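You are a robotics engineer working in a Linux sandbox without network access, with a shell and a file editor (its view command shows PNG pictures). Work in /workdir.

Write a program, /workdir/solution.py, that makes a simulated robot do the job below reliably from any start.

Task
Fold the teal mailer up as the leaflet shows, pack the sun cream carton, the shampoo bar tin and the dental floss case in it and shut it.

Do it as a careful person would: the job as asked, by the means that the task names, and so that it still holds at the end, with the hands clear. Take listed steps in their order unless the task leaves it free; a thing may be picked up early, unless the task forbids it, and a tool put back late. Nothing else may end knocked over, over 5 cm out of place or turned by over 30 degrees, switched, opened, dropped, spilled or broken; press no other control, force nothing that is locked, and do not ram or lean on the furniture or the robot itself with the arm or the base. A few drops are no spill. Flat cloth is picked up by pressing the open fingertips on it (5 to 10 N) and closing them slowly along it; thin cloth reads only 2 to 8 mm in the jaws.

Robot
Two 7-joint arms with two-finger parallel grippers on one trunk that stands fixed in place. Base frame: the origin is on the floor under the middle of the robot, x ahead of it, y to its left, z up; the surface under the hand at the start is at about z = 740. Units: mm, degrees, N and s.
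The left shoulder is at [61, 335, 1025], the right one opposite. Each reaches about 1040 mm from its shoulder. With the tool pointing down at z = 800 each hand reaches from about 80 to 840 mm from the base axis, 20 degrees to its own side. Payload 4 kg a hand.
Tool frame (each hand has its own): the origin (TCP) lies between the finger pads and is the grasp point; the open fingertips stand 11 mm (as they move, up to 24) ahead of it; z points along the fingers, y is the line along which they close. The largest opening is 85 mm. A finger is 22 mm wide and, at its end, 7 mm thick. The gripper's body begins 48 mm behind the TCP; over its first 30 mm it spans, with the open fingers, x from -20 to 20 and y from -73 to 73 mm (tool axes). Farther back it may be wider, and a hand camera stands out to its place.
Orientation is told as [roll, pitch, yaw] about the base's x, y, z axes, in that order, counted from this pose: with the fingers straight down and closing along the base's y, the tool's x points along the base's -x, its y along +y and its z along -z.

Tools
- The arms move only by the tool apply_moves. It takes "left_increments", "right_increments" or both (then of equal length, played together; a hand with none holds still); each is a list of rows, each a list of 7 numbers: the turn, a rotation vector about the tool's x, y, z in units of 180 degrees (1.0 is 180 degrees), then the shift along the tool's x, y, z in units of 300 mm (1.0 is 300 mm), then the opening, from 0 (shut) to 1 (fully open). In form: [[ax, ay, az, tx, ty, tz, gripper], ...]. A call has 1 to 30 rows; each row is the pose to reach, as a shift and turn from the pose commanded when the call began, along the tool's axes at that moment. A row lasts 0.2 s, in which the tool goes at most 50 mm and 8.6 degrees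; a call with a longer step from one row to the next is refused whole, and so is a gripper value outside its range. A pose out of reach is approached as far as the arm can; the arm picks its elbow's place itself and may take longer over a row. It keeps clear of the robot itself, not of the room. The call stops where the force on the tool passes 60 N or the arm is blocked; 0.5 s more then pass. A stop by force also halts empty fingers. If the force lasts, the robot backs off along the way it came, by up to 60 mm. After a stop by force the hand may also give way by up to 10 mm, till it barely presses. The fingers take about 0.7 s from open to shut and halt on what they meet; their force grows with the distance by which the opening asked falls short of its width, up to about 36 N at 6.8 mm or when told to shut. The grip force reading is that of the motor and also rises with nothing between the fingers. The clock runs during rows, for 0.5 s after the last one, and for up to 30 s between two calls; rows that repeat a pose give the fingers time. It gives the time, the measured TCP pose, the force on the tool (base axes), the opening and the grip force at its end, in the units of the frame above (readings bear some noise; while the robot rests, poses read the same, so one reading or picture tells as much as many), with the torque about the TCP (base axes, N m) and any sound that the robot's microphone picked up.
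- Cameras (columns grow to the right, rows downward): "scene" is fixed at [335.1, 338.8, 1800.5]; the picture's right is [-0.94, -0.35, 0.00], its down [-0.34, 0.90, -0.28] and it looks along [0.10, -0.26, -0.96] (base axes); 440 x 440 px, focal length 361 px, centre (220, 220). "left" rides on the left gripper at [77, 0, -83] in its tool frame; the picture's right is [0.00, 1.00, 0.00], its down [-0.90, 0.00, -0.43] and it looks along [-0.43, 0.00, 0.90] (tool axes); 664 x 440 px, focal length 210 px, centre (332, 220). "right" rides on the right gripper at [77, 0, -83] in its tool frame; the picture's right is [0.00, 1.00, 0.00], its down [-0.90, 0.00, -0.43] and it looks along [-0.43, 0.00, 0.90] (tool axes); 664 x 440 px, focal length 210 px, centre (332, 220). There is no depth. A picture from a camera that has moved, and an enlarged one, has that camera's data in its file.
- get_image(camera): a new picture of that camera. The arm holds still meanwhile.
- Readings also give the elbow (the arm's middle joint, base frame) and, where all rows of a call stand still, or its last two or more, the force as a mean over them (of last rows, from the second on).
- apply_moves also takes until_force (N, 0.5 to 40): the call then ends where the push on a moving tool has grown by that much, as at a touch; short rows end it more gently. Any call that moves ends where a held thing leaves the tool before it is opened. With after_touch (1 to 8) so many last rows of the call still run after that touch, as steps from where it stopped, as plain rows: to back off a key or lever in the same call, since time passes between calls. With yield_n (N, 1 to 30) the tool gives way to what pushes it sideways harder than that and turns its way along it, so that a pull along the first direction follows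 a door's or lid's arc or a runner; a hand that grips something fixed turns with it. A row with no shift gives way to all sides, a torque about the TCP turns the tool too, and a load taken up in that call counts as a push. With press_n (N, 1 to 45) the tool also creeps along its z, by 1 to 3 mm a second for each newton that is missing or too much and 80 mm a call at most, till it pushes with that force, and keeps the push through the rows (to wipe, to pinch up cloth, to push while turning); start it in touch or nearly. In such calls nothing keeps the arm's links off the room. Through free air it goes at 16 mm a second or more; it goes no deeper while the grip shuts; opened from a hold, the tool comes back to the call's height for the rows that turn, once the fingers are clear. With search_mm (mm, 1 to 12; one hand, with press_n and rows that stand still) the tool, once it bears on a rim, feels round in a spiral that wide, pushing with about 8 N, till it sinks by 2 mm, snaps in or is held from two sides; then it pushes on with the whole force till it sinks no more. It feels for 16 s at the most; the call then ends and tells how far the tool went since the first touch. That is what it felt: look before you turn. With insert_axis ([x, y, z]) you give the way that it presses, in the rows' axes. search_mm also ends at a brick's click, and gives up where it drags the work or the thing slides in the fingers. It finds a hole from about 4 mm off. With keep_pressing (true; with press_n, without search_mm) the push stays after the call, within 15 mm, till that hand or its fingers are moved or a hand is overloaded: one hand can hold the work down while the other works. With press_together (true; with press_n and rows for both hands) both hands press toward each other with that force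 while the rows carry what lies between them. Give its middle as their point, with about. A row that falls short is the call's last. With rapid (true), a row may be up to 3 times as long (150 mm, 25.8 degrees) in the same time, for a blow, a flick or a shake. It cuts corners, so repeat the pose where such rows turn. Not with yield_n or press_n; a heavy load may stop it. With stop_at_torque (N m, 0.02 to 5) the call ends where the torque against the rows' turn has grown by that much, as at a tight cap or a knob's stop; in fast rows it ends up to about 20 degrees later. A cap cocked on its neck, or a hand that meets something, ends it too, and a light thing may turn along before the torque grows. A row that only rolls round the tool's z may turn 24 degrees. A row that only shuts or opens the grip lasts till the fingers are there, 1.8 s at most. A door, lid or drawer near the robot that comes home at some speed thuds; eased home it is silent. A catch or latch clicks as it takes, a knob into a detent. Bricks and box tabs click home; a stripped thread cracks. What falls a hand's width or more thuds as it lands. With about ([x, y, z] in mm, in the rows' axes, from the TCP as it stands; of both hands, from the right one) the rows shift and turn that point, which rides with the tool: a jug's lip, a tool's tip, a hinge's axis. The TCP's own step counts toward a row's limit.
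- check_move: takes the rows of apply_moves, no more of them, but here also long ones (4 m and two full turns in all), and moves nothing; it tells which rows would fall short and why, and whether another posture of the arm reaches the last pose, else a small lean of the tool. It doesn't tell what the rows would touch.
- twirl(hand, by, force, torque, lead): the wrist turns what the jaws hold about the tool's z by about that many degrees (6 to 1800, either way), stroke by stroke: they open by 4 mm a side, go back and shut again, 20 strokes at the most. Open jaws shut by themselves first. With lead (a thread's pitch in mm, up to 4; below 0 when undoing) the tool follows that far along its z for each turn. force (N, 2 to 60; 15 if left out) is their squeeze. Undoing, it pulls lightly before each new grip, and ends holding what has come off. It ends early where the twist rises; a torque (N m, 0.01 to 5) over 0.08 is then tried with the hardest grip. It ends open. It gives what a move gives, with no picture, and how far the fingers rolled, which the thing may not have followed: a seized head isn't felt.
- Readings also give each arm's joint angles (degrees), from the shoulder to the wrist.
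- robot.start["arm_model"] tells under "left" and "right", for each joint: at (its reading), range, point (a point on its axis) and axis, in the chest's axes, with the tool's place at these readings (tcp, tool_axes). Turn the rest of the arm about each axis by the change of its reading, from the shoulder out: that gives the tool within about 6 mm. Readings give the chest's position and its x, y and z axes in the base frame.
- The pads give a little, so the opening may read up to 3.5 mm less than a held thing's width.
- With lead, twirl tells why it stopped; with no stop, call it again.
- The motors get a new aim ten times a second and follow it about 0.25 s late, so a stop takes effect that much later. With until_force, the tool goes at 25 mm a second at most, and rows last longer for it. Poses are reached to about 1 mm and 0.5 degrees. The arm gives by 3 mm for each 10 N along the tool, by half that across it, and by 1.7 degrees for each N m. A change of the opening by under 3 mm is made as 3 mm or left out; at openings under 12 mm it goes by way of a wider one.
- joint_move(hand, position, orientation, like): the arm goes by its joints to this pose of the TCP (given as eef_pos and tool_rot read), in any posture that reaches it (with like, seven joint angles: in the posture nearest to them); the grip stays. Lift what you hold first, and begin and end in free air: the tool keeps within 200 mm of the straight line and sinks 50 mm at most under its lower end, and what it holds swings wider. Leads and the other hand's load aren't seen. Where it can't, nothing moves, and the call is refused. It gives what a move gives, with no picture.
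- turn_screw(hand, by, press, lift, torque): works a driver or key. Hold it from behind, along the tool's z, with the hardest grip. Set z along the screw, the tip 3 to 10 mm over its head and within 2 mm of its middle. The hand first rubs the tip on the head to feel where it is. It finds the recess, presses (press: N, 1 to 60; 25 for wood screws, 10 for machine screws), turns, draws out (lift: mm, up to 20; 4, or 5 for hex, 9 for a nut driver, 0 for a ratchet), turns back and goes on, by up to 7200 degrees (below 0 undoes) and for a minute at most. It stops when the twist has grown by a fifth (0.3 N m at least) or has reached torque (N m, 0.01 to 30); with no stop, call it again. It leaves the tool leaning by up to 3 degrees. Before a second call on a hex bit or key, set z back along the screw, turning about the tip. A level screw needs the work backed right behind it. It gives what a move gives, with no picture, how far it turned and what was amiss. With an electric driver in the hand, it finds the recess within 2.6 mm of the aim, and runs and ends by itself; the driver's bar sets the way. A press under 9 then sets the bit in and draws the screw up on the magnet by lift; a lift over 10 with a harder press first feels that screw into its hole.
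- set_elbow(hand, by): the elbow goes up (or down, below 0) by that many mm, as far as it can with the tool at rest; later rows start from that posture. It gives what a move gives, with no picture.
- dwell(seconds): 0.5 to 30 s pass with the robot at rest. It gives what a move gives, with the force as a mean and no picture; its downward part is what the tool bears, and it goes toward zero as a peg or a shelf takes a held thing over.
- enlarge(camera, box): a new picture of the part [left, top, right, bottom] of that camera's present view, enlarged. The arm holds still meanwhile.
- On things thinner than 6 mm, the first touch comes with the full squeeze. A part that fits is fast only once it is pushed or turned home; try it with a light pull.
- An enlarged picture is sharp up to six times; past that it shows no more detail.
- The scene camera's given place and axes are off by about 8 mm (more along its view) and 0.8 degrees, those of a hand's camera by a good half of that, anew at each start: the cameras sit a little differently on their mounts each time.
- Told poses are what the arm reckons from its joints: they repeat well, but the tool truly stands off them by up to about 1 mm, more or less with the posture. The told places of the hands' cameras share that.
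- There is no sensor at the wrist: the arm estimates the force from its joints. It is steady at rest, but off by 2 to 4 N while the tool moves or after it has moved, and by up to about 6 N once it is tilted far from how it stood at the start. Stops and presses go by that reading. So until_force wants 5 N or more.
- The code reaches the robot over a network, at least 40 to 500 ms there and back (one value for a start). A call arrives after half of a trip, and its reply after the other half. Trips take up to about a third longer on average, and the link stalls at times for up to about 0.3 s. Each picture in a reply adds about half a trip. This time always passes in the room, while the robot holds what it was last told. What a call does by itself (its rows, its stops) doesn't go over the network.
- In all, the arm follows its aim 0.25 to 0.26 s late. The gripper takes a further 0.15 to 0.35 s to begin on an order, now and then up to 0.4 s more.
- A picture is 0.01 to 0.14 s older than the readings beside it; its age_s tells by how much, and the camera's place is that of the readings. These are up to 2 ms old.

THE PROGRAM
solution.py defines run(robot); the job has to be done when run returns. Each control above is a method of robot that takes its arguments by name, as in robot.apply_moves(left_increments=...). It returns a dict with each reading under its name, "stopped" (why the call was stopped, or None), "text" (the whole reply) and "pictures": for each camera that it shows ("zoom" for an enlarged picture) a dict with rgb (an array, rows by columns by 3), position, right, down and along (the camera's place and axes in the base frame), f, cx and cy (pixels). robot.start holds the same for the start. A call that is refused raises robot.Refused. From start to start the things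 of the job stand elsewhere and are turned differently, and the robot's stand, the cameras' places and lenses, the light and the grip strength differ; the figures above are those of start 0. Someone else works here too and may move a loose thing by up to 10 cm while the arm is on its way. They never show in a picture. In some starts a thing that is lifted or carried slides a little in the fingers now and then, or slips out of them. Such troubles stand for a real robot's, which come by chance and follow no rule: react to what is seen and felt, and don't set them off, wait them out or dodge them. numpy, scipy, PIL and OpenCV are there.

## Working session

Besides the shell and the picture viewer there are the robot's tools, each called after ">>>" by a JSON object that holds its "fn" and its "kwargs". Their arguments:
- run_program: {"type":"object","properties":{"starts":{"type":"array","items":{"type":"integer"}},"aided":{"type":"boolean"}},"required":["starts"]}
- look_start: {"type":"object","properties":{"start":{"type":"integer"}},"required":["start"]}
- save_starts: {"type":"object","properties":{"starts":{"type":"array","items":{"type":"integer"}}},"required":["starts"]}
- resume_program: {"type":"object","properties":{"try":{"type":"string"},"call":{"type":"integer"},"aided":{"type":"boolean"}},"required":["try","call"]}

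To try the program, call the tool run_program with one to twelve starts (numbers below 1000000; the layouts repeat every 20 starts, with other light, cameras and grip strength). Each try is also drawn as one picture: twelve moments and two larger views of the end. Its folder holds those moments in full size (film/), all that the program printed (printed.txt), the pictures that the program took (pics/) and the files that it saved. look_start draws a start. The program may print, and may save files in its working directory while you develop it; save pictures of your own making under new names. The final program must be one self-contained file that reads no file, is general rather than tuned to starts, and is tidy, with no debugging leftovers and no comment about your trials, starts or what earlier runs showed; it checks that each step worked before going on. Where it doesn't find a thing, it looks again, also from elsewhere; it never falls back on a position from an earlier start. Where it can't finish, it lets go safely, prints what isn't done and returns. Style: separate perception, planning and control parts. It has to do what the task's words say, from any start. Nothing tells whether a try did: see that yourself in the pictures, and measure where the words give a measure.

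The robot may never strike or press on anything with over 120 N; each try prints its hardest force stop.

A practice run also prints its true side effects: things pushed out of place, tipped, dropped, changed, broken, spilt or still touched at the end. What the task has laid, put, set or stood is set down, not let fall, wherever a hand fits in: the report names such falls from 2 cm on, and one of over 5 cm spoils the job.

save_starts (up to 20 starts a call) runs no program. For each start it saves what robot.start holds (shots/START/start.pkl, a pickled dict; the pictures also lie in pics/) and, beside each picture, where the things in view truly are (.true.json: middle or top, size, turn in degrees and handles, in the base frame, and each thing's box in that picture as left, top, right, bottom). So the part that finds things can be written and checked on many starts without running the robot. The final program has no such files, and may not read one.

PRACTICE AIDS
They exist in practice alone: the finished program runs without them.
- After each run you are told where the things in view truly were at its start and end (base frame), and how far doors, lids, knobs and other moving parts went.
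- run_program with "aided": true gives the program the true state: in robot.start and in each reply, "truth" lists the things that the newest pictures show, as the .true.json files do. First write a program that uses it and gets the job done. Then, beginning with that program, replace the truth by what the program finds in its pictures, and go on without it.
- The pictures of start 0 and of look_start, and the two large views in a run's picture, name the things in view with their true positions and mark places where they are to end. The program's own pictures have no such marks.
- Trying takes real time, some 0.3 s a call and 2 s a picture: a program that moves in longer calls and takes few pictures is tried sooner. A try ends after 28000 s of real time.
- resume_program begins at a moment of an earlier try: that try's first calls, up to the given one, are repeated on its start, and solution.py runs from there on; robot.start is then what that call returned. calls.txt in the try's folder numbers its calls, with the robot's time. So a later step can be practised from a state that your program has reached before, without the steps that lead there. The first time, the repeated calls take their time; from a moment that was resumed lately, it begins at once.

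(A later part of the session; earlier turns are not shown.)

```bash
cd /workdir/src; wc -l *; cat a_geometry.py
```

```text
  182 a_geometry.py
  404 b_perception.py
  420 c_plan.py
  148 d_control.py
  378 e_job.py
 1532 total
"""Fold a flat roll-end mailer, pack three toiletries in it and shut it.

Units are mm, degrees and newtons; poses are 4x4 matrices. The mailer's frame lies on the
table under the middle of its floor panel: u points toward the lid, v to the left, w up.
`side` is +1 for the left and -1 for the right, of the robot and of the mailer alike.

The parts are: geometry and models, perception, planning (hand paths), control, the job.
"""
import re
from collections import namedtuple
from functools import partial

import cv2
import numpy as np
from scipy.spatial.transform import Rotation

# ======================================================================================
# Geometry and models
# ======================================================================================

TABLE = 740.0
LEFT, RIGHT = 1, -1
HAND = {LEFT: "left", RIGHT: "right"}
U, V, W = np.eye(3)
TOOL_AT_REST = np.diag([-1.0, 1.0, -1.0])


def sin(degrees):
    return np.sin(np.radians(degrees))


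def cos(degrees):
    return np.cos(np.radians(degrees))


def unit(vector):
    return np.asarray(vector, float) / np.linalg.norm(vector)


def pose(rotation=np.eye(3), position=(0, 0, 0)):
    matrix = np.eye(4)
    matrix[:3, :3], matrix[:3, 3] = rotation, position
    return matrix


def shift(*offset):
    return pose(position=offset)


def turn(axis, degrees, about=(0, 0, 0)):
    """Rotation about a unit axis through a point."""
    x, y, z = axis
    cross = np.array([[0, -z, y], [z, 0, -x], [-y, x, 0]])
    rotation = np.eye(3) + sin(degrees) * cross + (1 - cos(degrees)) * cross @ cross
    return pose(rotation, about - rotation @ about)


def on_table(x, y, yaw):
    return shift(x, y, TABLE) @ turn(W, yaw)


def apply(matrix, points):
    return np.asarray(points, float) @ matrix[:3, :3].T + matrix[:3, 3]


def inverse(matrix):
    return np.linalg.inv(matrix)


def wrap(degrees, period=360.0):
    return (degrees + period / 2) % period - period / 2


# ---- The mailer: panels of 3 mm card, as they lie in the flat blank -------------------

CARD = 3.0
HALF_DEPTH = 66.5    # u of the front and back creases
HALF_WIDTH = 108.5   # v of the side creases
FRONT_EDGE = 139.3   # -u of the front wall's free edge
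LID_CREASE = 138.7
TUCK_CREASE = 268.6
WING_CREASE = 97.3
SIDE_EDGE = 258.7    # v of the inner walls' free edges

Panel = namedtuple("Panel", "parent crease axis outline")


def flap(name, side):
    return HAND[side] + " " + name


def ears(side):
    return [flap("back ear", side), flap("front ear", side)]


def wall(side):
    return [flap("outer wall", side), flap("wall top", side), flap("inner wall", side)]


def _panels():
    def both_sides(half):
        return half + [(u, -v) for u, v in reversed(half)]

    panels = {
        "floor": Panel(None, None, None, both_sides([(-HALF_DEPTH, HALF_WIDTH), (HALF_DEPTH, HALF_WIDTH)])),
        "front": Panel("floor", -HALF_DEPTH * U, V, both_sides([(-FRONT_EDGE, 105), (-HALF_DEPTH, 105)])),
        "back": Panel("floor", HALF_DEPTH * U, -V, both_sides([(HALF_DEPTH, 105), (LID_CREASE, 105)])),
        "lid": Panel("back", LID_CREASE * U, -V, both_sides([(LID_CREASE, 97.3), (TUCK_CREASE, 97.3)])),
        "tuck": Panel("lid", TUCK_CREASE * U, -V,
                      both_sides([(TUCK_CREASE, 92), (319, 92), (331, 83.5), (335.3, 72)])),
    }
    ear = [(71, 105), (137, 105), (133.5, 145), (120.5, 166.8), (71, 166.8)]
    flaps = {
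        "back ear": ("back", 105, ear),
        "front ear": ("front", 105, [(-u, v) for u, v in ear]),
        "outer wall": ("floor", HALF_WIDTH, [(-69.5, HALF_WIDTH), (69.5, HALF_WIDTH), (69.5, 181.4), (-69.5, 181.4)]),
        "wall top": ("outer wall", 181.4, [(-63, 181.4), (63, 181.4), (63, 188.6), (-63, 188.6)]),
        "inner wall": ("wall top", 188.6, [(-63, 188.6), (63, 188.6), (60, SIDE_EDGE), (-60, SIDE_EDGE)]),
        "wing": ("lid", WING_CREASE, [(141, WING_CREASE), (262.5, WING_CREASE), (239.3, 160.3), (197, 160.3),
                                      (177, 149), (162, 135), (148, 116)]),
    }
    for side in HAND:
        for name, (parent, crease, outline) in flaps.items():
            panels[flap(name, side)] = Panel(flap(parent, side) if parent in flaps else parent,
                                             side * crease * V, side * U, [(u, side * v) for u, v in outline])
    return panels


PANELS = _panels()


def folded(angles):
    """Where each panel goes, in the mailer's frame, with its creases bent by these angles."""
    places = {}
    for name, panel in PANELS.items():
        place = places.get(panel.parent, np.eye(4))
        if angles.get(name):
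            place = place @ turn(panel.axis, angles[name], panel.crease + CARD / 2 * W)
        places[name] = place
    return places


def frame_of(state):
    """A thing's frame. A state is a dict: x, y, yaw and, for the mailer, its crease angles."""
    return on_table(state["x"], state["y"], state["yaw"])


def frame_between(start, end, share):
    return on_table(*(start[name] + share * (end[name] - start[name]) for name in ("x", "y", "yaw")))


# ---- The robot ------------------------------------------------------------------------

OPEN = 85.0
HALF_FINGER = 11.0
WRIST = 310.0   # from the TCP back to the wrist
SHOULDER = {LEFT: (61, 335, 1025), RIGHT: (61, -335, 1025)}


def tip_reach(gap):
    """How far the fingertips stand ahead of the TCP at this opening."""
    return np.sqrt(57.15 ** 2 - (gap / 2 - 5.2) ** 2) - 32.9


def chain(joints, count=4):
    """Balls (x, y, z, radius) strung along a line of balls."""
    joints = np.array(joints, float)
    return np.vstack([np.linspace(a, b, count) for a, b in zip(joints, joints[1:])])


def gripper_balls(tool, gap):
    """Balls (x, y, z, radius) that cover a hand."""
    half, tip = gap / 2, tip_reach(gap)
    balls = [chain([(0, 0, -80, 36), (0, 0, -160, 47), (0, 0, -WRIST, 47)], 5),
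             chain([(50, 0, -100, 18), (82, 0, -100, 18)], 2), chain([(58, -28, -155, 24), (58, 28, -155, 24)], 3)]
    for s in (1, -1):
        balls.append(chain([(0, s * (half + 3.5), tip - 8, 11), (0, s * (half + 6), tip - 35, 12),
                            (0, s * (half + 22), tip - 50, 17), (0, s * (56 + gap / 7), -65 - gap / 3.2, 17)]))
        balls.append(chain([(0, s * (half + 6), tip - 40, 17), (0, s * 13, -62, 18)]))
    balls = np.vstack(balls)
    balls[:, :3] = apply(tool, balls[:, :3])
    return balls
```

```bash
cd /workdir/src; cat c_plan.py
```

```text
# ======================================================================================
# Planning: the hands' strokes, in the mailer's frame unless told otherwise
# ======================================================================================

Way = namedtuple("Way", "tool gap")   # the TCP's pose and the opening (None keeps it)
# paths: {side: waypoints}; step: mm a row at most; settle: rows to stand still at the end
Stroke = namedtuple("Stroke", "paths step settle")


def stroke(side, path, step=30.0, settle=0):
    return Stroke({side: path}, step, settle)


def together(left, right, step=30.0, settle=0):
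    return Stroke({LEFT: left, RIGHT: right}, step, settle)


def difference(start, end):
    """Shift and rotation vector (degrees) from one pose to another, in the first one's axes."""
    change = inverse(start) @ end
    return change[:3, 3], Rotation.from_matrix(change[:3, :3]).as_rotvec(degrees=True)


def between(start, end, share):
    offset, spin = difference(start.tool, end.tool)
    change = pose(Rotation.from_rotvec(spin * share, degrees=True).as_matrix(), offset * share)
    return Way(start.tool @ change, start.gap + (end.gap - start.gap) * share)


def moved(matrix, way):
    return Way(matrix @ way.tool, way.gap)


def raised(way, height):
    return moved(shift(0, 0, height), way)


def backed(way, distance):
    return Way(way.tool @ shift(0, 0, -distance), way.gap)


def opened(way, gap):
    return Way(way.tool, gap)


def pointing(along, camera):
    """Tool axes with the fingers along one direction and the camera toward another."""
    z = unit(along)
    x = unit(camera - z * (camera @ z))
    return np.column_stack([x, np.cross(z, x), z])


def slanting(toward, degrees):
    """A direction that leans this far from straight down."""
    return unit(toward) * sin(degrees) - W * cos(degrees)


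def heading(degrees):
    return np.array([cos(degrees), sin(degrees), 0])


def from_side(side, elevation):
    """The direction of fingers that come in from this side."""
    return slanting(-side * V, 90 - elevation)


def at(point, axes, gap):
    """The waypoint that has the TCP at a point."""
    return Way(pose(axes, point), gap)


def tips_at(point, axes, gap):
    """The waypoint that has a point midway between the fingertips."""
    return backed(at(point, axes, gap), tip_reach(gap))


def edge_at(point, axes, gap):
    """The waypoint that has the fingertips' corner away from the camera at a point."""
    return tips_at(HALF_FINGER * axes[:, 0] + point, axes, gap)


# ---- Where to look from (base frame) --------------------------------------------------

def lookout(x, y, height, toward, lean):
    """A waypoint above the table, with the fingers leaning toward the camera's heading."""
    axes = pointing(slanting(heading(toward), lean), slanting(heading(toward), lean + 90))
    return at([x, y, TABLE + height], axes, OPEN)


HOME = {LEFT: lookout(450, 480, 260, -90, 45), RIGHT: lookout(450, -130, 260, 90, 45)}
HOME_POSTURE = {LEFT: [-68, 46, -48, 78, -7, 88, 116], RIGHT: [-43, 33, -59, 108, -22, 48, 95]}
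SURVEY = {LEFT: [lookout(500, 270, 310, -150, 12), lookout(430, 190, 310, 20, 0)],
          RIGHT: [lookout(450, 70, 300, 150, 12), lookout(420, 60, 300, -20, 0)]}
ITEM_LOOKOUTS = [lookout(480, -230, 300, 90, 0), lookout(560, -60, 300, 150, 0), lookout(380, -330, 300, 30, 0)]


def beside(side, box):
    """Where an idle hand waits, with the mailer in view."""
    return lookout(np.clip(box["x"], 420, 480), np.clip(box["y"], 100, 310) + side * 250, 240, -side * 90, 50)


# ---- The front wall: its edge is slid out over the table's edge and lifted from below ---

NEAREST_EDGE = 194.0   # a finger that dips below the table any nearer would meet the robot's stand
LIFT_POINT = np.array([-FRONT_EDGE, -40, 0])


def overhanging_edge(table_edge):
    """The x at which the blank's front edge is wanted."""
    return max(NEAREST_EDGE + 2, table_edge - 26)


def dragged(box, table_edge):
    """The blank's state once it overhangs the table squarely."""
    return {**box, "x": overhanging_edge(table_edge) + FRONT_EDGE, "y": box["y"] + 55 * sin(box["yaw"]), "yaw": 0.0}


def plan_drag(box, goal):
    """Push the flat blank along by the edges of its side panels (base frame)."""
    travel = {side: apply(frame_of(box), side * 215 * V)[0] - goal["x"] for side in HAND}

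    def finger(side, elevation, share, u, w):
        behind = 1 if 0.87 * travel[side] + 0.13 * travel[-side] > 0 else -1
        way = edge_at([behind * u, side * 220, w], pointing(from_side(side, elevation), -side * V), 0)
        return moved(frame_between(box, goal, share), way)

    def wrist_room(side, elevation):
        return min(280, np.linalg.norm(apply(finger(side, elevation, 0, 85, 0).tool, -WRIST * W) - SHOULDER[side]))

    elevations = {side: max((76, 38), key=lambda elevation: wrist_room(side, elevation)) for side in HAND}

    def both(keys, step, settle=0):
        return Stroke({side: [finger(side, elevations[side], *key) for key in keys] for side in HAND}, step, settle)

    return [both([(0, 85, 80)], 45), both([(0, 85, 10)], 30), both([(0, 85, 0)], 4),
            both([(share, 68, 0) for share in np.linspace(0, 1, 11)], 12, settle=2),
            both([(1, 80, 4), (1, 80, 120)], 30)]


def pinning(height):
    """The left hand's place for pinning the floor down."""
    return tips_at([45, -30, height], pointing(slanting([-1, -0.8, 0], 45), W), 0)


def plan_front(table_u):
    """Strokes that get ready, fold the front wall over and let it spring back."""
    def finger(u, w, lean=12):
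        u = min(u, table_u - 3) if w < 2 else u
        return edge_at([u, LIFT_POINT[1], w], pointing(slanting(U, lean), -U), 0)

    def on_wall(angle):
        u, _, w = apply(folded({"front": angle})["front"], (-HALF_DEPTH - 52) * U)
        return finger(u, w, 0)

    lift = [(-143, 8), (-138, -20), (-130, -20), (-129, -8), (-128, 0), (-127, 2), (-122, 10), (-115, 20),
            (-105, 28), (-92, 35)]
    ready = [together([pinning(110), pinning(40)], [finger(-148, 130), finger(-148, 60)], 45),
             stroke(LEFT, [pinning(13)])]
    fold = [stroke(RIGHT, [finger(u, w) for u, w in lift], settle=1),
            stroke(RIGHT, [on_wall(angle) for angle in (90, 100, 110, 120, 130, 140, 148)], settle=2)]
    leave = [stroke(RIGHT, [on_wall(angle) for angle in range(148, 79, -10)] + [finger(-100, 55, 0), finger(-100, 150, 0)]),
             stroke(LEFT, [pinning(110)])]
    return ready, fold, leave


# ---- Holding the mailer by its front wall ---------------------------------------------

FRONT_HINGE = np.array([-HALF_DEPTH, 0, CARD / 2])


def front_grasp(side):
    return at([-HALF_DEPTH, side * 48, 58], pointing(from_side(side, 68), -side * V), 51)


def tipping(side, degrees, pivot):
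    """Tips this side of the mailer up, about a line `pivot` mm to the other side."""
    return turn(side * U, degrees, -side * pivot * V)


# ---- The back wall: tipping the blank frees a lid wing, by which the lid is swung over --

def plan_back(grasp, box):
    """Strokes that take the wing, fold the back wall over and let go; the right hand has `grasp`."""
    def holder(tip=0.0, give=0.0):
        return moved(tipping(LEFT, tip, 263) @ turn(V, -give, FRONT_HINGE), grasp)

    def on_wing(back, lid, wing=0.0, tip=0.0, gap=0.0):
        floor = tipping(LEFT, tip, 263) @ turn(V, 0.44 * tip, FRONT_HINGE)
        panel = folded({"back": back, "lid": lid, "left wing": wing})["left wing"]
        return moved(floor @ panel, at([213, 148, CARD / 2], pointing(-V, U), gap))

    def swing(keys, settle):
        return together([on_wing(back, lid, wing, tip) for back, lid, wing, tip, _ in keys],
                        [holder(tip, give) for _, _, _, tip, give in keys], settle=settle)

    # keys: angles of the back wall, lid and wing, the blank's tip and the front wall's give
    phases = [[(40 * k, 8 * min(1, 3 * k), 10 * k, 18 * (1 - k), 0) for k in np.linspace(0, 1, 7)[1:]],
              [(back, 8 * (90 - back) / 50, 10 * (90 - back) / 50, 0, 0) for back in range(50, 91, 10)],
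              [(back, 0.9 * (90 - back), 0, 0, (back - 90) / 4) for back in range(100, 131, 10)],
              [(back, 0.9 * (90 - back), 0, 0, 10) for back in (138, 145)]]
    begun = box.get("back", 0) + box.get("lid", 0) > 15
    tip = 0 if begun else 18
    wing = on_wing(box["back"], box["lid"], gap=60) if begun else on_wing(0, 0, tip=tip, gap=60)
    take = [stroke(LEFT, [raised(backed(wing, 70), 60)], 45), stroke(RIGHT, [holder(tip)], 10, settle=1),
            stroke(LEFT, [backed(wing, 70), wing])]
    fold = [swing(keys, 1) for keys in (phases[1:] if begun else phases)]
    last = on_wing(85, -25, gap=60)
    leave = [swing([(back, -25 - 0.41 * (back - 85), 0, 0, 0) for back in range(145, 84, -10)], 1),
             stroke(LEFT, [last], settle=2), stroke(LEFT, [backed(last, 80)])]
    return take, fold, leave


# ---- Ears and wings: one finger sweeps the flap round, then both crease it --------------

def plan_ear(side, end):
    """Fold in an ear of the back wall (end +1) or of the front wall (end -1)."""
    def finger(inward, v, gap):
        axes = pointing(from_side(side, np.interp(v, [140, 150, 190], [15, 20, 30])), W)
        return tips_at([end * (HALF_DEPTH - inward + gap / 2), side * v, 40], axes, gap)

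    def path(*points):
        return [finger(*point) for point in points]

    return [stroke(side, path((-48, 200, 85), (-48, 148, 85)), 45),
            stroke(side, path((-15, 148, 85), (15, 146, 85), (34, 131, 85), (44, 107, 85), (40, 84, 85), (33, 67, 70)), 15),
            stroke(side, path((24, 60, 36), (18, 60, 19.4)), 5, settle=3),
            stroke(side, path((24, 60, 36)), settle=2),
            stroke(side, path((33, 70, 70), (42, 86, 85), (46, 107, 85), (46, 190, 85)), 15)]


def plan_wing(side):
    lid = folded({"back": 89, "lid": -18})["lid"]
    axes = pointing([-sin(15), -side * cos(15), 0], U)

    def path(*points):
        return [moved(lid, tips_at([LID_CREASE + 62, side * (WING_CREASE + out), CARD / 2 + inward - gap / 2], axes, gap))
                for inward, out, gap in points]

    sweep = [(-10, 52, 85), (22, 48, 85), (42, 32, 85), (50, 4, 85)]
    return [stroke(side, path((-40, 120, 85), (-40, 52, 85)), 45),
            stroke(side, path(*sweep, (44, -21, 85), (35, -38, 70)), 15),
            stroke(side, path((24, -43, 36), (12.7, -45, 14.2)), 5, settle=3),
            stroke(side, path((48, -43, 55), (48, 7, 57), (48, 85, 85)), 15)]


def plan_tuck(side):
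    """Strokes that take the tuck flap by its end, and fold it over and let go."""
    def on_tuck(angle, gap=0.0):
        panel = folded({"back": 89, "lid": -22, "tuck": angle})["tuck"]
        return moved(panel, at([TUCK_CREASE + 45, side * 74, CARD / 2], pointing([-sin(35), -side * cos(35), 0], U), gap))

    take = [stroke(side, [backed(on_tuck(0, 60), 90), on_tuck(0, 60)], 45)]
    fold = [stroke(side, [on_tuck(angle) for angle in range(8, 113, 8)], settle=2),
            stroke(side, [on_tuck(angle) for angle in np.linspace(112, 60, 7)[1:]]),
            stroke(side, [on_tuck(60, 30)], settle=1), stroke(side, [backed(on_tuck(60, 30), 90)])]
    return take, fold


# ---- The side walls -------------------------------------------------------------------

WALL_U = -8.0   # where along a side wall the fingers work


def wall_finger(side, v, w, elevation, gap=0.0):
    """The waypoint that has the finger nearer to the floor's middle at v, w."""
    point = [WALL_U, side * (v + gap / 2 * sin(elevation)), w - gap / 2 * cos(elevation)]
    return tips_at(point, pointing(from_side(side, elevation), U), gap)


def is_bent(side, box):
    """Whether a side panel has lost its stiffness at the wall's top."""
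    return bool(sum(box.get(crease, 0) for crease in wall(side)[1:]) > 22)


def under_wall(side, angle, bent, gap=0.0):
    """The lower finger under a side panel that stands at this angle; a bent one is taken near its foot."""
    reach, elevation = 58 if bent else 123, max(25, angle - 40)
    v = HALF_WIDTH + reach * cos(angle) + 6 * sin(angle) - gap * sin(elevation)
    w = CARD / 2 + reach * sin(angle) - 6 * cos(angle) + gap * cos(elevation)
    return wall_finger(side, v, w, elevation, gap)


def raising(side, bent, gap=0.0):
    return [under_wall(side, angle, bent, gap) for angle in (35, 50, 65, 78, 90)]


def plan_crease_wall(side, grasp, bent):
    """The holding hand tips the mailer so that the fingers get under its side panel, which they raise and lower."""
    tip, height, elevation = (tipping(side, 10, 110), 45, 20) if side == LEFT else (tipping(side, 14, 263), 58, 25)
    under = [(270, height), (215, height)] + [(165, 0.7 * height)] * bent
    return [stroke(side, [wall_finger(side, 280, 130, 25), wall_finger(side, 295, 75, 25)], 45),
            stroke(-side, [moved(tip, grasp)], 10),
            stroke(side, [wall_finger(side, v, w, elevation) for v, w in under]),
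            stroke(-side, [grasp], 10),
            stroke(side, raising(side, bent), 15),
            stroke(side, raising(side, bent)[-2::-1] + [wall_finger(side, 290, 80, 25), wall_finger(side, 290, 170, 30)])]


def plan_steady_ears(side):
    """Strokes that draw the back wall upright by its ear and press both ears down, and that let go."""
    def on_ear(back, height, v=107):
        u, _, w = apply(folded({"back": back})["back"], [HALF_DEPTH + 67.4, 0, 33.5])
        return tips_at([u - 38, side * v, w + height], pointing(-W, -side * V), 76)

    press = [(66, 0), (72, -1.5), (78, -2), (83, -2), (87, -2)]
    return ([stroke(side, [on_ear(66, 90), on_ear(66, 8)], 45),
             stroke(side, [on_ear(*key) for key in press], 5, settle=2)],
            [stroke(side, [on_ear(87, -2, 103)], 2), stroke(side, [on_ear(87, 90, 103)])])


def plan_roll(side, bent):
    """One finger raises the creased wall and keeps it upright while the other rolls the inner wall in and down."""
    def path(*points):
        return [wall_finger(side, *point) for point in points]

    gap, low = 60 * bent, wall_finger(side, 100, 7, 90, 10)
    take = [] if bent else path((88, 120, 55, 20), (74, 112, 60, 55))
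    return [stroke(side, path((290, 170 + gap, 30, gap), (280, 70 + gap, 25, gap)) + [under_wall(side, 30, bent, gap)], 45),
            stroke(side, raising(side, bent, gap), 15),
            stroke(side, take, 10),
            stroke(side, path((62, 95, 66, 64), (57, 79, 70, 61)), 10),
            stroke(side, path((58, 64, 75, 56), (63, 52, 80, 49)), 6),
            stroke(side, path((74.5, 36, 90, 38), (74.5, 7, 90, 38)), 6),
            stroke(side, path((86, 7, 90, 25)), 5, settle=2),
            stroke(side, [opened(low, 0)], 4, settle=4),
            stroke(side, [opened(low, 42)], settle=3),
            stroke(side, path((84, 100, 90, 42)))]


def on_wall_top(side, u, height):
    """The shut fingers this far above a rolled wall, which they press until its tabs are home."""
    return tips_at([u, side * 104, 76 + height], pointing(-W, U), 0)


# ---- Packing --------------------------------------------------------------------------

PLACES = {TIN: (-23, 27), FLOSS: (31, 27), CARTON: (4, -38)}   # u, v on the mailer's floor
PACKING_LEAN = 8.0    # keeps the wrist off the lid
CARRY_HEIGHT = 32.0   # clears the other things
OVER_WALL = 92.0


def item_grasp(centre, floor, camera, width, spare):
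    """Fingers `spare` mm wider than a thing, their tips just above what it lies on."""
    axes = pointing(slanting(-heading(camera), PACKING_LEAN), heading(camera))
    return opened(tips_at([*centre, floor + 5], axes, width), width + spare)


def above(seen, camera, box):
    """A waypoint (base frame) that has the camera right over a thing, and clears the mailer's lid."""
    x, y = seen.centre - 77 * heading(camera)[:2]
    near_mailer = np.linalg.norm(seen.centre - [box["x"], box["y"]]) < 280
    return lookout(x, y, 280 if near_mailer else 170, camera, 0)


def over_mailer(box, aside=0.0):
    """A waypoint (base frame) that shows the inside of the mailer."""
    return lookout(box["x"] - 15, box["y"] - 60 + aside, 280, 90, 15)


def choose_grasp(item, seen, obstacles):
    """The camera's heading and the width to grasp at which the hand best clears these points."""
    length, width, _ = seen.size
    if item.round and length == width:
        options = [(camera, width) for camera in range(0, 171, 15)]
    else:
        options = [(seen.heading, width)] + [(seen.heading + 90, length)] * (length < 60)
    options = [(wrap(camera - 90, 180) + 90, across) for camera, across in options]

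    def merit(option):
        way = item_grasp(seen.centre, TABLE + seen.floor, *option, 20)
        balls = gripper_balls(way.tool, way.gap)
        room = np.linalg.norm(balls[:, None, :3] - obstacles, axis=2) - balls[:, 3:]
        return min(room.min(), 4) + 0.3 * option[1] - 0.02 * abs(option[0] - 120)

    return max(options, key=merit)


def plan_place(item, width):
    """Waypoints of a held thing: outside the mailer, above its place, and set down there."""
    u, v = PLACES[item]
    down = opened(item_grasp((u, v), CARD - 0.5, 180, width, 0), 0)
    outside = [moved(shift(0, out - v, height), down) for out, height in ((-260, CARRY_HEIGHT + BOARD), (-190, OVER_WALL))]
    return outside, raised(down, OVER_WALL), down


# ---- Shutting: the left hand closes the lid from behind, the right one guides the tuck in -

def on_lid(angle, slack=0.0, press=0.0, short=0.0):
    """One finger behind the back wall and the other on the lid."""
    upper = apply(folded({"back": 90, "lid": angle})["lid"], [LID_CREASE + 55, 0, press])
    span = upper - [68 + slack, 0, 45]
    gap, dive = min(np.linalg.norm(span), 84), max(10, np.degrees(np.arctan2(-span[0], span[2])))
    across = np.array([-sin(dive), 0, cos(dive)])
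    return backed(tips_at(upper - across * gap / 2, pointing(slanting(-U, 90 - dive), -V), gap), short)


def plan_shut():
    """Strokes that shut the lid, and that leave."""
    def guide(u, w):
        return edge_at([u, 0, w], pointing(slanting(U, 75), W), 60)

    def on_tuck(angle):
        u, _, w = apply(folded({"back": 90, "lid": 54, "tuck": angle})["tuck"], (TUCK_CREASE + 50) * U)
        return guide(u, w)

    shut = [together([raised(on_lid(-24, short=90), 80), on_lid(-24, short=90), on_lid(-24, short=15)],
                     [guide(-150, 130), guide(-130, 50), guide(-80, 40)], 45),
            stroke(RIGHT, [guide(-73.7, 40)], 5)]
    shut += [stroke(LEFT, [on_lid(angle, slack=3)], 8) for angle in (-10, 10, 25, 40, 54)]
    shut += [stroke(LEFT, [on_lid(55)], settle=1), stroke(RIGHT, [guide(-135, 50), guide(-135, 150), on_tuck(45)])]
    shut += [stroke(RIGHT, [on_tuck(angle)], 8) for angle in (70, 90, 110)]
    shut += [together([on_lid(angle)], [guide(u, w)], step) for angle, u, w, step
             in ((58, -55, 85, 5), (63, -56, 84, 3), (69, -62, 83, 3))]
    shut += [stroke(RIGHT, [guide(-110, 90), guide(-130, 130)]),
             stroke(LEFT, [on_lid(80, slack=2), on_lid(90, slack=2)], 5),
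             stroke(LEFT, [on_lid(90, slack=2, press=5)], 3, settle=3)]
    return shut, [stroke(LEFT, [on_lid(90, slack=2, short=100)], 20)]
```

```bash
cd /workdir/src; cat e_job.py
```

```text
# ======================================================================================
# The job
# ======================================================================================

class Job:
    """The steps in the leaflet's order. Each one looks at what it did and tells whether it worked."""

    TRIES = 6
    WELL_SEEN = 0.45   # the support that a fit of the mailer needs

    def __init__(self, robot):
        self.robot = robot
        self.arms = Arms(robot)
        self.eyes = Eyes(self.arms)
        self.box = {}          # the mailer's state, as last seen
        self.holder = None     # the hand that holds its front wall
        self.table_edge = None
        self.items = {}        # the last sighting of each thing

    def steps(self):
        """Each step's name, its method and the creases that it bends."""
        steps = [("find the mailer", self.survey, []),
                 ("fold up the front wall", self.fold_front, ["front"]),
                 ("fold up the back wall", self.fold_back, ["back", "lid"])]
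        steps += [(f"fold in the {HAND[side]} ears", partial(self.fold_ears, side), ears(side)) for side in (LEFT, RIGHT)]
        for side in (RIGHT, LEFT):
            steps += [(f"crease the {HAND[side]} wall", partial(self.crease_wall, side), wall(side)),
                      (f"lock the {HAND[side]} wall", partial(self.lock_wall, side), wall(side))]
        steps += [("slide the mailer over for packing", self.make_ready, [])]
        steps += [(f"pack the {item.name}", partial(self.pack, item), []) for item in PLACES]
        steps += [("fold the tuck flap", self.fold_tuck, ["tuck"])]
        steps += [(f"fold in the {HAND[side]} wing", partial(self.fold_wing, side), [flap("wing", side)])
                  for side in (RIGHT, LEFT)]
        return steps + [("shut the lid", self.shut, ["lid", "tuck"])]

    def run(self):
        steps = self.steps()
        while steps and self.attempt(*steps[0]):
            steps.pop(0)
        if steps:
            self.back_off()
            print("Not done:", ", ".join(name for name, _, _ in steps))
        else:
            print("The mailer is folded, packed and shut.")

    def attempt(self, name, step, creases):
        for again in range(self.TRIES):
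            try:
                if again and self.box:
                    self.back_off()
                    self.look({crease: self.box.get(crease, 0) for crease in creases})
                if step():
                    return True
                print(f"Could not {name}: it does not look right")
            except (Mishap, self.robot.Refused) as trouble:
                print(f"Could not {name}: {trouble}")
        return False

    # ---- Looking ----------------------------------------------------------------------

    def look_around(self):
        """Views of the table's middle from all sides."""
        views = []
        for side in HAND:
            for way in [*SURVEY[side], HOME[side]]:
                self.arms.go(side, way)
                views.append(self.eyes.view(side))
        return views

    def survey(self):
        """Find the flat mailer and the table's edge, and calibrate the cameras on the mailer."""
        for side in HAND:
            self.arms.jump(side, HOME[side], HOME_POSTURE[side])
        views = self.look_around()
        box, _ = find_mailer({}, views)
        if not box:
            return False
        box, mounts = calibrate(box, views)
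        self.table_edge = find_table_edge(views, box["y"])
        if support(box, views) > 0.75 and self.table_edge:
            self.box, self.eyes.mounts = box, mounts
        return bool(self.box)

    def park(self, box=None):
        """Take the hands that hold nothing aside."""
        ways = {side: beside(side, box or self.box) for side in HAND if side != self.holder}
        for side, way in ways.items():
            if not np.allclose(way.tool, self.arms.aim[side].tool, atol=[0.1, 0.1, 0.1, 25]):
                self.arms.go(side, way)
                self.arms.resync(side)
            if self.arms.twisted(side):
                self.arms.jump(side, way, HOME_POSTURE[side])

    def look(self, expected=None):
        """Update the mailer's state, given the angles that some creases are now expected to have."""
        expected = expected or {}
        guess = {**self.box, **expected}
        self.park()
        views = [self.eyes.view(side) for side in HAND if side != self.holder]
        box, share = fit_mailer(guess, views, expected)
        if share < self.WELL_SEEN:
            box, share = find_mailer(guess, views, expected)
        if share < self.WELL_SEEN and not self.holder:
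            box, share = find_mailer(guess, self.look_around(), [*expected, "back", "lid"])
        if share < self.WELL_SEEN:
            raise Mishap("the mailer is not where or as it should be")
        self.box = {**box, **ear_angles(box, views)}
        return self.box

    # ---- Handling the mailer ----------------------------------------------------------

    def play(self, strokes):
        self.arms.play(strokes, frame_of(self.box))

    def grasp(self):
        """The holding hand's waypoint in the mailer's frame."""
        return moved(inverse(frame_of(self.box)), self.arms.aim[self.holder])

    def hold(self, side):
        if self.holder == side:
            return
        if self.holder:
            self.release()
            self.look()
        self.play([stroke(side, [backed(front_grasp(side), 90), front_grasp(side)], 45)])
        if not self.arms.grip(side, CARD):
            raise Mishap("the fingers missed the front wall")
        self.holder, self.box["front"] = side, 90

    def release(self):
        side, self.holder = self.holder, None
        self.arms.let_go(side, 42)
        self.arms.go(side, backed(self.arms.aim[side], 90))

    def carry(self, side, x, y, yaw=0.0):
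        """Slide the mailer to a place, and keep hold of it."""
        self.hold(side)
        grasp, goal = self.grasp(), {"x": x, "y": y, "yaw": yaw}
        self.park(goal)
        shares = np.linspace(0, 1, 2 + int(abs(yaw - self.box["yaw"]) / 15))[1:]
        path = [moved(frame_between(self.box, goal, share), grasp) for share in shares]
        self.arms.play([stroke(side, path, 20, settle=1)])
        self.box.update(goal)
        self.look()

    def set_down(self, side):
        """Lower what a hand holds until it rests on something."""
        if side == self.holder:
            self.arms.push(side, moved(frame_of(self.box), opened(front_grasp(side), None)), 8, 5)
        elif side in self.arms.loaded and self.arms.width(side) > 3 * CARD and self.arms.read(side, "finger_force") > 10:
            self.arms.push(side, raised(self.arms.aim[side], 4 - self.height(side)), 8, 4)

    def back_off(self):
        """Set down what is held, open the hands a little and draw them back and up, the holding one last."""
        for side in sorted(HAND, key=lambda side: side == self.holder):
            self.arms.resync(side)
            if self.height(side) > 220:
                continue
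            try:
                self.set_down(side)
                self.arms.let_go(side, min(OPEN, self.arms.width(side) + 20))
                self.arms.go(side, backed(self.arms.aim[side], 70))
                self.arms.go(side, raised(self.arms.aim[side], max(0, 240 - self.height(side))))
            except (Mishap, self.robot.Refused) as trouble:
                print(f"The {HAND[side]} hand is not clear: {trouble}")
        self.holder = None
        self.arms.loaded.clear()

    def height(self, side):
        return self.arms.aim[side].tool[2, 3] - TABLE

    # ---- Folding ----------------------------------------------------------------------

    def overhangs(self):
        x, wanted = apply(frame_of(self.box), LIFT_POINT)[0], overhanging_edge(self.table_edge)
        return x > NEAREST_EDGE and abs(x - wanted) < (self.table_edge - wanted) / 3 and abs(self.box["yaw"]) < 4

    def fold_front(self):
        self.look()
        for _ in range(4):
            if not self.overhangs():
                goal = dragged(self.box, self.table_edge)
                self.arms.play(plan_drag(self.box, goal))
                self.box = goal
                self.look()
        overhang = self.table_edge - apply(frame_of(self.box), LIFT_POINT)[0]
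        if not 6 < overhang < 45:
            raise Mishap("the blank does not overhang the table")
        ready, fold, leave = plan_front(overhang - FRONT_EDGE)
        self.play(ready)
        self.arms.press_down(LEFT, 32)
        self.play(fold)
        self.arms.wait(5)
        self.play(leave)
        return self.look({"front": 80})["front"] > 65

    def fold_back(self):
        self.carry(RIGHT, max(375, self.table_edge + 145), 260, 12)
        take, fold, leave = plan_back(self.grasp(), self.box)
        self.play(take)
        if not self.arms.grip(LEFT, CARD):
            raise Mishap("the fingers missed the wing")
        self.play(fold)
        self.arms.wait(5)
        self.arms.loaded.discard(LEFT)
        self.play(leave)
        return self.look({"back": 68, "lid": -20})["back"] > 55

    def fold_ears(self, side):
        """Fold in the ears that stand out, as even a little of that would jam the side wall."""
        def standing_out():
            return [end for end, ear in zip((1, -1), ears(side)) if self.box.get(ear, 0) < 81]

        if standing_out():
            if side == RIGHT:
                self.carry(self.holder or LEFT, 440, 300)
            self.hold(-side)
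            for end in standing_out():
                self.play(plan_ear(side, end))
            self.look(dict.fromkeys(ears(side), 85))
        return not standing_out()

    def crease_wall(self, side):
        outer, top, inner = wall(side)
        if self.box.get(outer, 0) < 25:
            if side == LEFT:
                self.carry(RIGHT, 440, 240)
            if not self.fold_ears(side):
                raise Mishap("an ear stands out")
            self.hold(-side)
            self.play(plan_crease_wall(side, self.grasp(), is_bent(side, self.box)))
            self.look({outer: 40, top: self.box.get(top, 0), inner: self.box.get(inner, 0)})
        return self.box[outer] >= 25

    def roll_wall(self, side):
        """The first wall also has to draw the back wall upright, for which the left hand steadies it."""
        if not self.crease_wall(side):
            raise Mishap("it lies flat")
        self.hold(RIGHT)
        roll = plan_roll(side, is_bent(side, self.box))
        if side == LEFT:
            self.play(roll)
        else:
            press, let_go = plan_steady_ears(LEFT)
            self.play(press)
            self.release()
            self.play(roll + let_go)
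            self.arms.go(LEFT, beside(LEFT, self.box))

    def lock_wall(self, side):
        clicks = self.arms.clicks
        if self.box[wall(side)[0]] < 80:
            self.roll_wall(side)
        for u in (WALL_U, -38, 30):
            self.play([stroke(side, [on_wall_top(side, u, 24)], settle=1), stroke(side, [on_wall_top(side, u, 4)])])
            self.arms.push(side, moved(frame_of(self.box), on_wall_top(side, u, -18)), 19, 1.0)
            self.play([stroke(side, [on_wall_top(side, u, 45)])])
            if self.arms.clicks - clicks >= 2:
                break
        box = self.look({**dict.fromkeys(wall(side), 90), "back": 88})
        return all(box[crease] > 75 for crease in wall(side))

    def make_ready(self):
        self.carry(RIGHT, 420, 200)
        self.release()
        box = self.look()
        return np.hypot(box["x"] - 420, box["y"] - 200) < 30 and abs(box["yaw"]) < 10

    def fold_tuck(self):
        self.look()
        self.hold(LEFT)
        take, fold = plan_tuck(RIGHT)
        self.play(take)
        if not self.arms.grip(RIGHT, CARD):
            raise Mishap("the fingers missed the tuck flap")
        self.arms.loaded.discard(RIGHT)
        self.play(fold)
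        return self.look({"tuck": 57})["tuck"] > 40

    def fold_wing(self, side):
        self.hold(-side)
        self.play(plan_wing(side))
        return self.look({flap("wing", side): 88})[flap("wing", side)] > 75

    def shut(self):
        if self.box["lid"] < 0:
            self.carry(RIGHT, 450, 140, 90)
            self.release()
            self.look()
        shut, leave = plan_shut()
        self.play(shut)
        self.arms.wait(5)
        self.play(leave)
        return self.look({"lid": 90, "tuck": 90, "left wing": 90, "right wing": 90})["lid"] > 84

    # ---- Packing ----------------------------------------------------------------------

    def sight_items(self):
        """Note every thing that the right hand sees on the table, and tell which these are."""
        view, found = self.eyes.view(RIGHT), set()
        for item in PLACES:
            for seen in sight_item(item, view):
                if seen.misfit < 0.38 and self.table_edge < seen.centre[0] < 800 and abs(seen.centre[1]) < 600:
                    self.items[item] = seen
                    found.add(item)
                    break
        return found

    def find(self, item):
        """Look for a thing from one place after another."""
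        for way in [*ITEM_LOOKOUTS, over_mailer(self.box), over_mailer(self.box, 70)]:
            self.arms.go(RIGHT, way)
            if item in self.sight_items():
                return
        raise Mishap("it is nowhere to be seen")

    def choose_grasp(self, item):
        others = [outline_points(seen) for other, seen in self.items.items() if other != item]
        return choose_grasp(item, self.items[item], np.vstack([MAILER.border_points(MAILER.places(self.box)), *others]))

    def locate(self, item):
        """Sight a thing from right above it or, where that shows only glare, from nearby."""
        if item not in self.items:
            self.find(item)
        for _ in range(4):
            before = self.items[item]
            way = above(before, self.choose_grasp(item)[0], self.box)
            for aside in (0, 70):
                self.arms.go(RIGHT, moved(shift(0, -aside, 0), way))
                if item in self.sight_items():
                    break
            else:
                self.find(item)
            if np.linalg.norm(self.items[item].centre - before.centre) < 15:
                break
        return self.items[item]

    def pick(self, item):
        """Take a thing, once a last look from close by shows it still there; tells its width in the fingers."""
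        for _ in range(3):
            seen = self.locate(item)
            camera, width = self.choose_grasp(item)
            way = item_grasp(seen.centre, TABLE + seen.floor, camera, width, 20)
            self.arms.play([stroke(RIGHT, [opened(raised(way, 100), OPEN)], 40)])
            if item in self.sight_items() and np.linalg.norm(self.items[item].centre - seen.centre) < 10:
                break
        self.arms.play([stroke(RIGHT, [raised(way, seen.size[2] + 8)], settle=1)])
        if self.arms.push(RIGHT, way, 12, 5) or not self.arms.grip(RIGHT, width):
            raise Mishap("the fingers missed it")
        self.arms.play([stroke(RIGHT, [opened(raised(way, OVER_WALL if self.at_mailer(item) else CARRY_HEIGHT), 0)], 20)])
        return width

    def at_mailer(self, item):
        u, v, _ = apply(inverse(frame_of(self.box)), [*self.items[item].centre, TABLE])
        return abs(u) < 160 and v > -190

    def pack(self, item):
        width = self.pick(item)
        outside, over, down = plan_place(item, width)
        self.play([stroke(RIGHT, [over] if self.at_mailer(item) else [*outside, over])])
        self.arms.push(RIGHT, moved(frame_of(self.box), down), 10, 5)
        if not self.arms.has(RIGHT, width):
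            raise Mishap("it slipped out of the fingers")
        if self.height(RIGHT) > down.tool[2, 3] + 25:
            self.play([stroke(RIGHT, [raised(over, 25), raised(outside[1], 25), raised(outside[0], 25)])])
            raise Mishap("something is in its way")
        self.arms.let_go(RIGHT, width + 10)
        self.play([stroke(RIGHT, [opened(raised(down, 200), None)], 40)])
        centre = apply(frame_of(self.box), [*PLACES[item], 0])[:2]
        self.items[item] = Sighting(centre, self.box["yaw"], self.items[item].size, CARD, 0)
        self.arms.go(RIGHT, over_mailer(self.box))
        return covers_card(self.items[item], self.eyes.view(RIGHT))


def run(robot):
    Job(robot).run()
```

```bash
cd /workdir/src; cat d_control.py
```

```text
# ======================================================================================
# Control
# ======================================================================================

class Mishap(Exception):
    """A step did not go as planned."""


class Arms:
    """Moves the two hands through waypoints."""

    ROWS_PER_CALL = 30
    TURN_PER_ROW = 8.0

    def __init__(self, robot):
        self.robot = robot
        self.reading = robot.start
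        self.clicks = 0
        self.loaded = set()   # the hands that have something between their fingers
        self.aim = {side: Way(self.tool(side), min(OPEN, self.width(side))) for side in HAND}

    def read(self, side, name):
        return np.array(self.reading[f"{HAND[side]}_{name}"], float)

    def tool(self, side):
        rotation = Rotation.from_euler("xyz", self.read(side, "tool_rot"), degrees=True).as_matrix()
        return pose(rotation @ TOOL_AT_REST, self.read(side, "eef_pos"))

    def width(self, side):
        return float(self.read(side, "width"))

    def twisted(self, side):
        """Whether the arm has got into a posture that leaves its joints little room."""
        joints = self.read(side, "joint angles")
        return joints[5] < -15 or abs(joints[4]) > 100 or abs(joints[2]) > 100

    def picture(self, side):
        return self.robot.get_image(camera=HAND[side])["pictures"][HAND[side]]

    def _note(self, reply):
        self.reading = reply
        self.clicks += str(reply.get("heard", "")).count("click")

    def resync(self, side):
        """Take the measured pose as the commanded one."""
        self.aim[side] = Way(self.tool(side), self.aim[side].gap)

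    def wait(self, seconds):
        self._note(self.robot.dwell(seconds=seconds))

    def jump(self, side, way, like):
        """Go by the joints, through free air, into a posture near the given one."""
        rpy = Rotation.from_matrix(way.tool[:3, :3] @ TOOL_AT_REST).as_euler("xyz", degrees=True)
        self._note(self.robot.joint_move(hand=HAND[side], position=way.tool[:3, 3].tolist(),
                                         orientation=rpy.tolist(), like=list(like)))
        self.resync(side)

    def _rows(self, paths, step):
        """Cut paths of equally many waypoints into rows that are short enough to play."""
        rows, last = [], {side: self.aim[side] for side in paths}
        for ways in zip(*paths.values()):
            goals = {side: opened(way, last[side].gap if way.gap is None else way.gap) for side, way in zip(paths, ways)}
            count = 1
            for side, goal in goals.items():
                offset, spin = difference(last[side].tool, goal.tool)
                count = max(count, np.linalg.norm(offset) / step, np.linalg.norm(spin) / self.TURN_PER_ROW)
            count = int(np.ceil(count))
            rows += [{side: between(last[side], goals[side], (k + 1) / count) for side in paths} for k in range(count)]
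            last = goals
        return rows

    def _send(self, rows, **options):
        """One call; tells why it was stopped, if it was."""
        increments = {}
        for side in rows[0]:
            steps = [(*difference(self.aim[side].tool, row[side].tool), row[side].gap) for row in rows]
            increments[f"{HAND[side]}_increments"] = [
                [*(spin / 180).tolist(), *(offset / 300).tolist(), float(np.clip(gap / OPEN, 0, 1))]
                for offset, spin, gap in steps]
        self._note(self.robot.apply_moves(**increments, **options))
        self.aim.update(rows[-1])
        for side in rows[0]:
            offset, spin = difference(self.aim[side].tool, self.tool(side))
            yielding = 0.7 * np.linalg.norm(self.read(side, "wrist_force"))
            if self.reading["stopped"] or np.linalg.norm(offset) > 4 + yielding or np.linalg.norm(spin) > 4 + yielding:
                self.resync(side)
        return self.reading["stopped"]

    def _follow(self, paths, step, settle, **options):
        rows = self._rows(paths, step)
        rows += rows[-1:] * settle
        while rows:
            batch, rows = rows[:self.ROWS_PER_CALL], rows[self.ROWS_PER_CALL:]
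            stopped = self._send(batch, **options)
            if stopped:
                harmless = "left the tool" in stopped and not any(HAND[side] + " hand" in stopped for side in self.loaded)
                if not harmless:
                    raise Mishap(stopped)
                rows = batch[int(re.search(r"row (\d+)", stopped).group(1)):] + rows
            rows = self._rows({side: [row[side] for row in rows] for side in paths}, 49.0)

    def play(self, strokes, frame=np.eye(4), **options):
        """Play strokes that are given in this frame."""
        for paths, step, settle in strokes:
            self._follow({side: [moved(frame, way) for way in path] for side, path in paths.items()},
                         step, settle, **options)
            for side in set(paths) - self.loaded:
                self._check_empty(side)

    def _check_empty(self, side):
        if self.width(side) > self.aim[side].gap + 18:
            self.wait(0.7)
        if self.width(side) > self.aim[side].gap + 18:
            raise Mishap(f"something is caught in the {HAND[side]} fingers")

    def go(self, side, way):
        self.play([stroke(side, [way], 45)])

    def grip(self, side, width):
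        """Shut the fingers on something this wide; tells whether they have it."""
        self.loaded.add(side)
        self.play([stroke(side, [opened(self.aim[side], 0)], settle=2)])
        if not self.has(side, width):
            self.loaded.discard(side)
        return side in self.loaded

    def has(self, side, width):
        return max(1.5, width - 5) < self.width(side) < width + 4

    def let_go(self, side, gap):
        self.loaded.discard(side)
        self.play([stroke(side, [opened(self.aim[side], gap)], settle=2)])

    def push(self, side, way, newtons, step):
        """Go toward a waypoint until the force has grown by so much; tells whether it did."""
        try:
            self.play([stroke(side, [way], step)], until_force=newtons)
        except Mishap:
            return True
        return False

    def press_down(self, side, newtons):
        """Press straight down, and keep pressing until this hand is moved."""
        down = self.aim[side].tool[:3, :3].T @ -W
        self._send([{side: self.aim[side]}] * 6, press_n=newtons, keep_pressing=True, insert_axis=down.tolist())
        self.resync(side)
```

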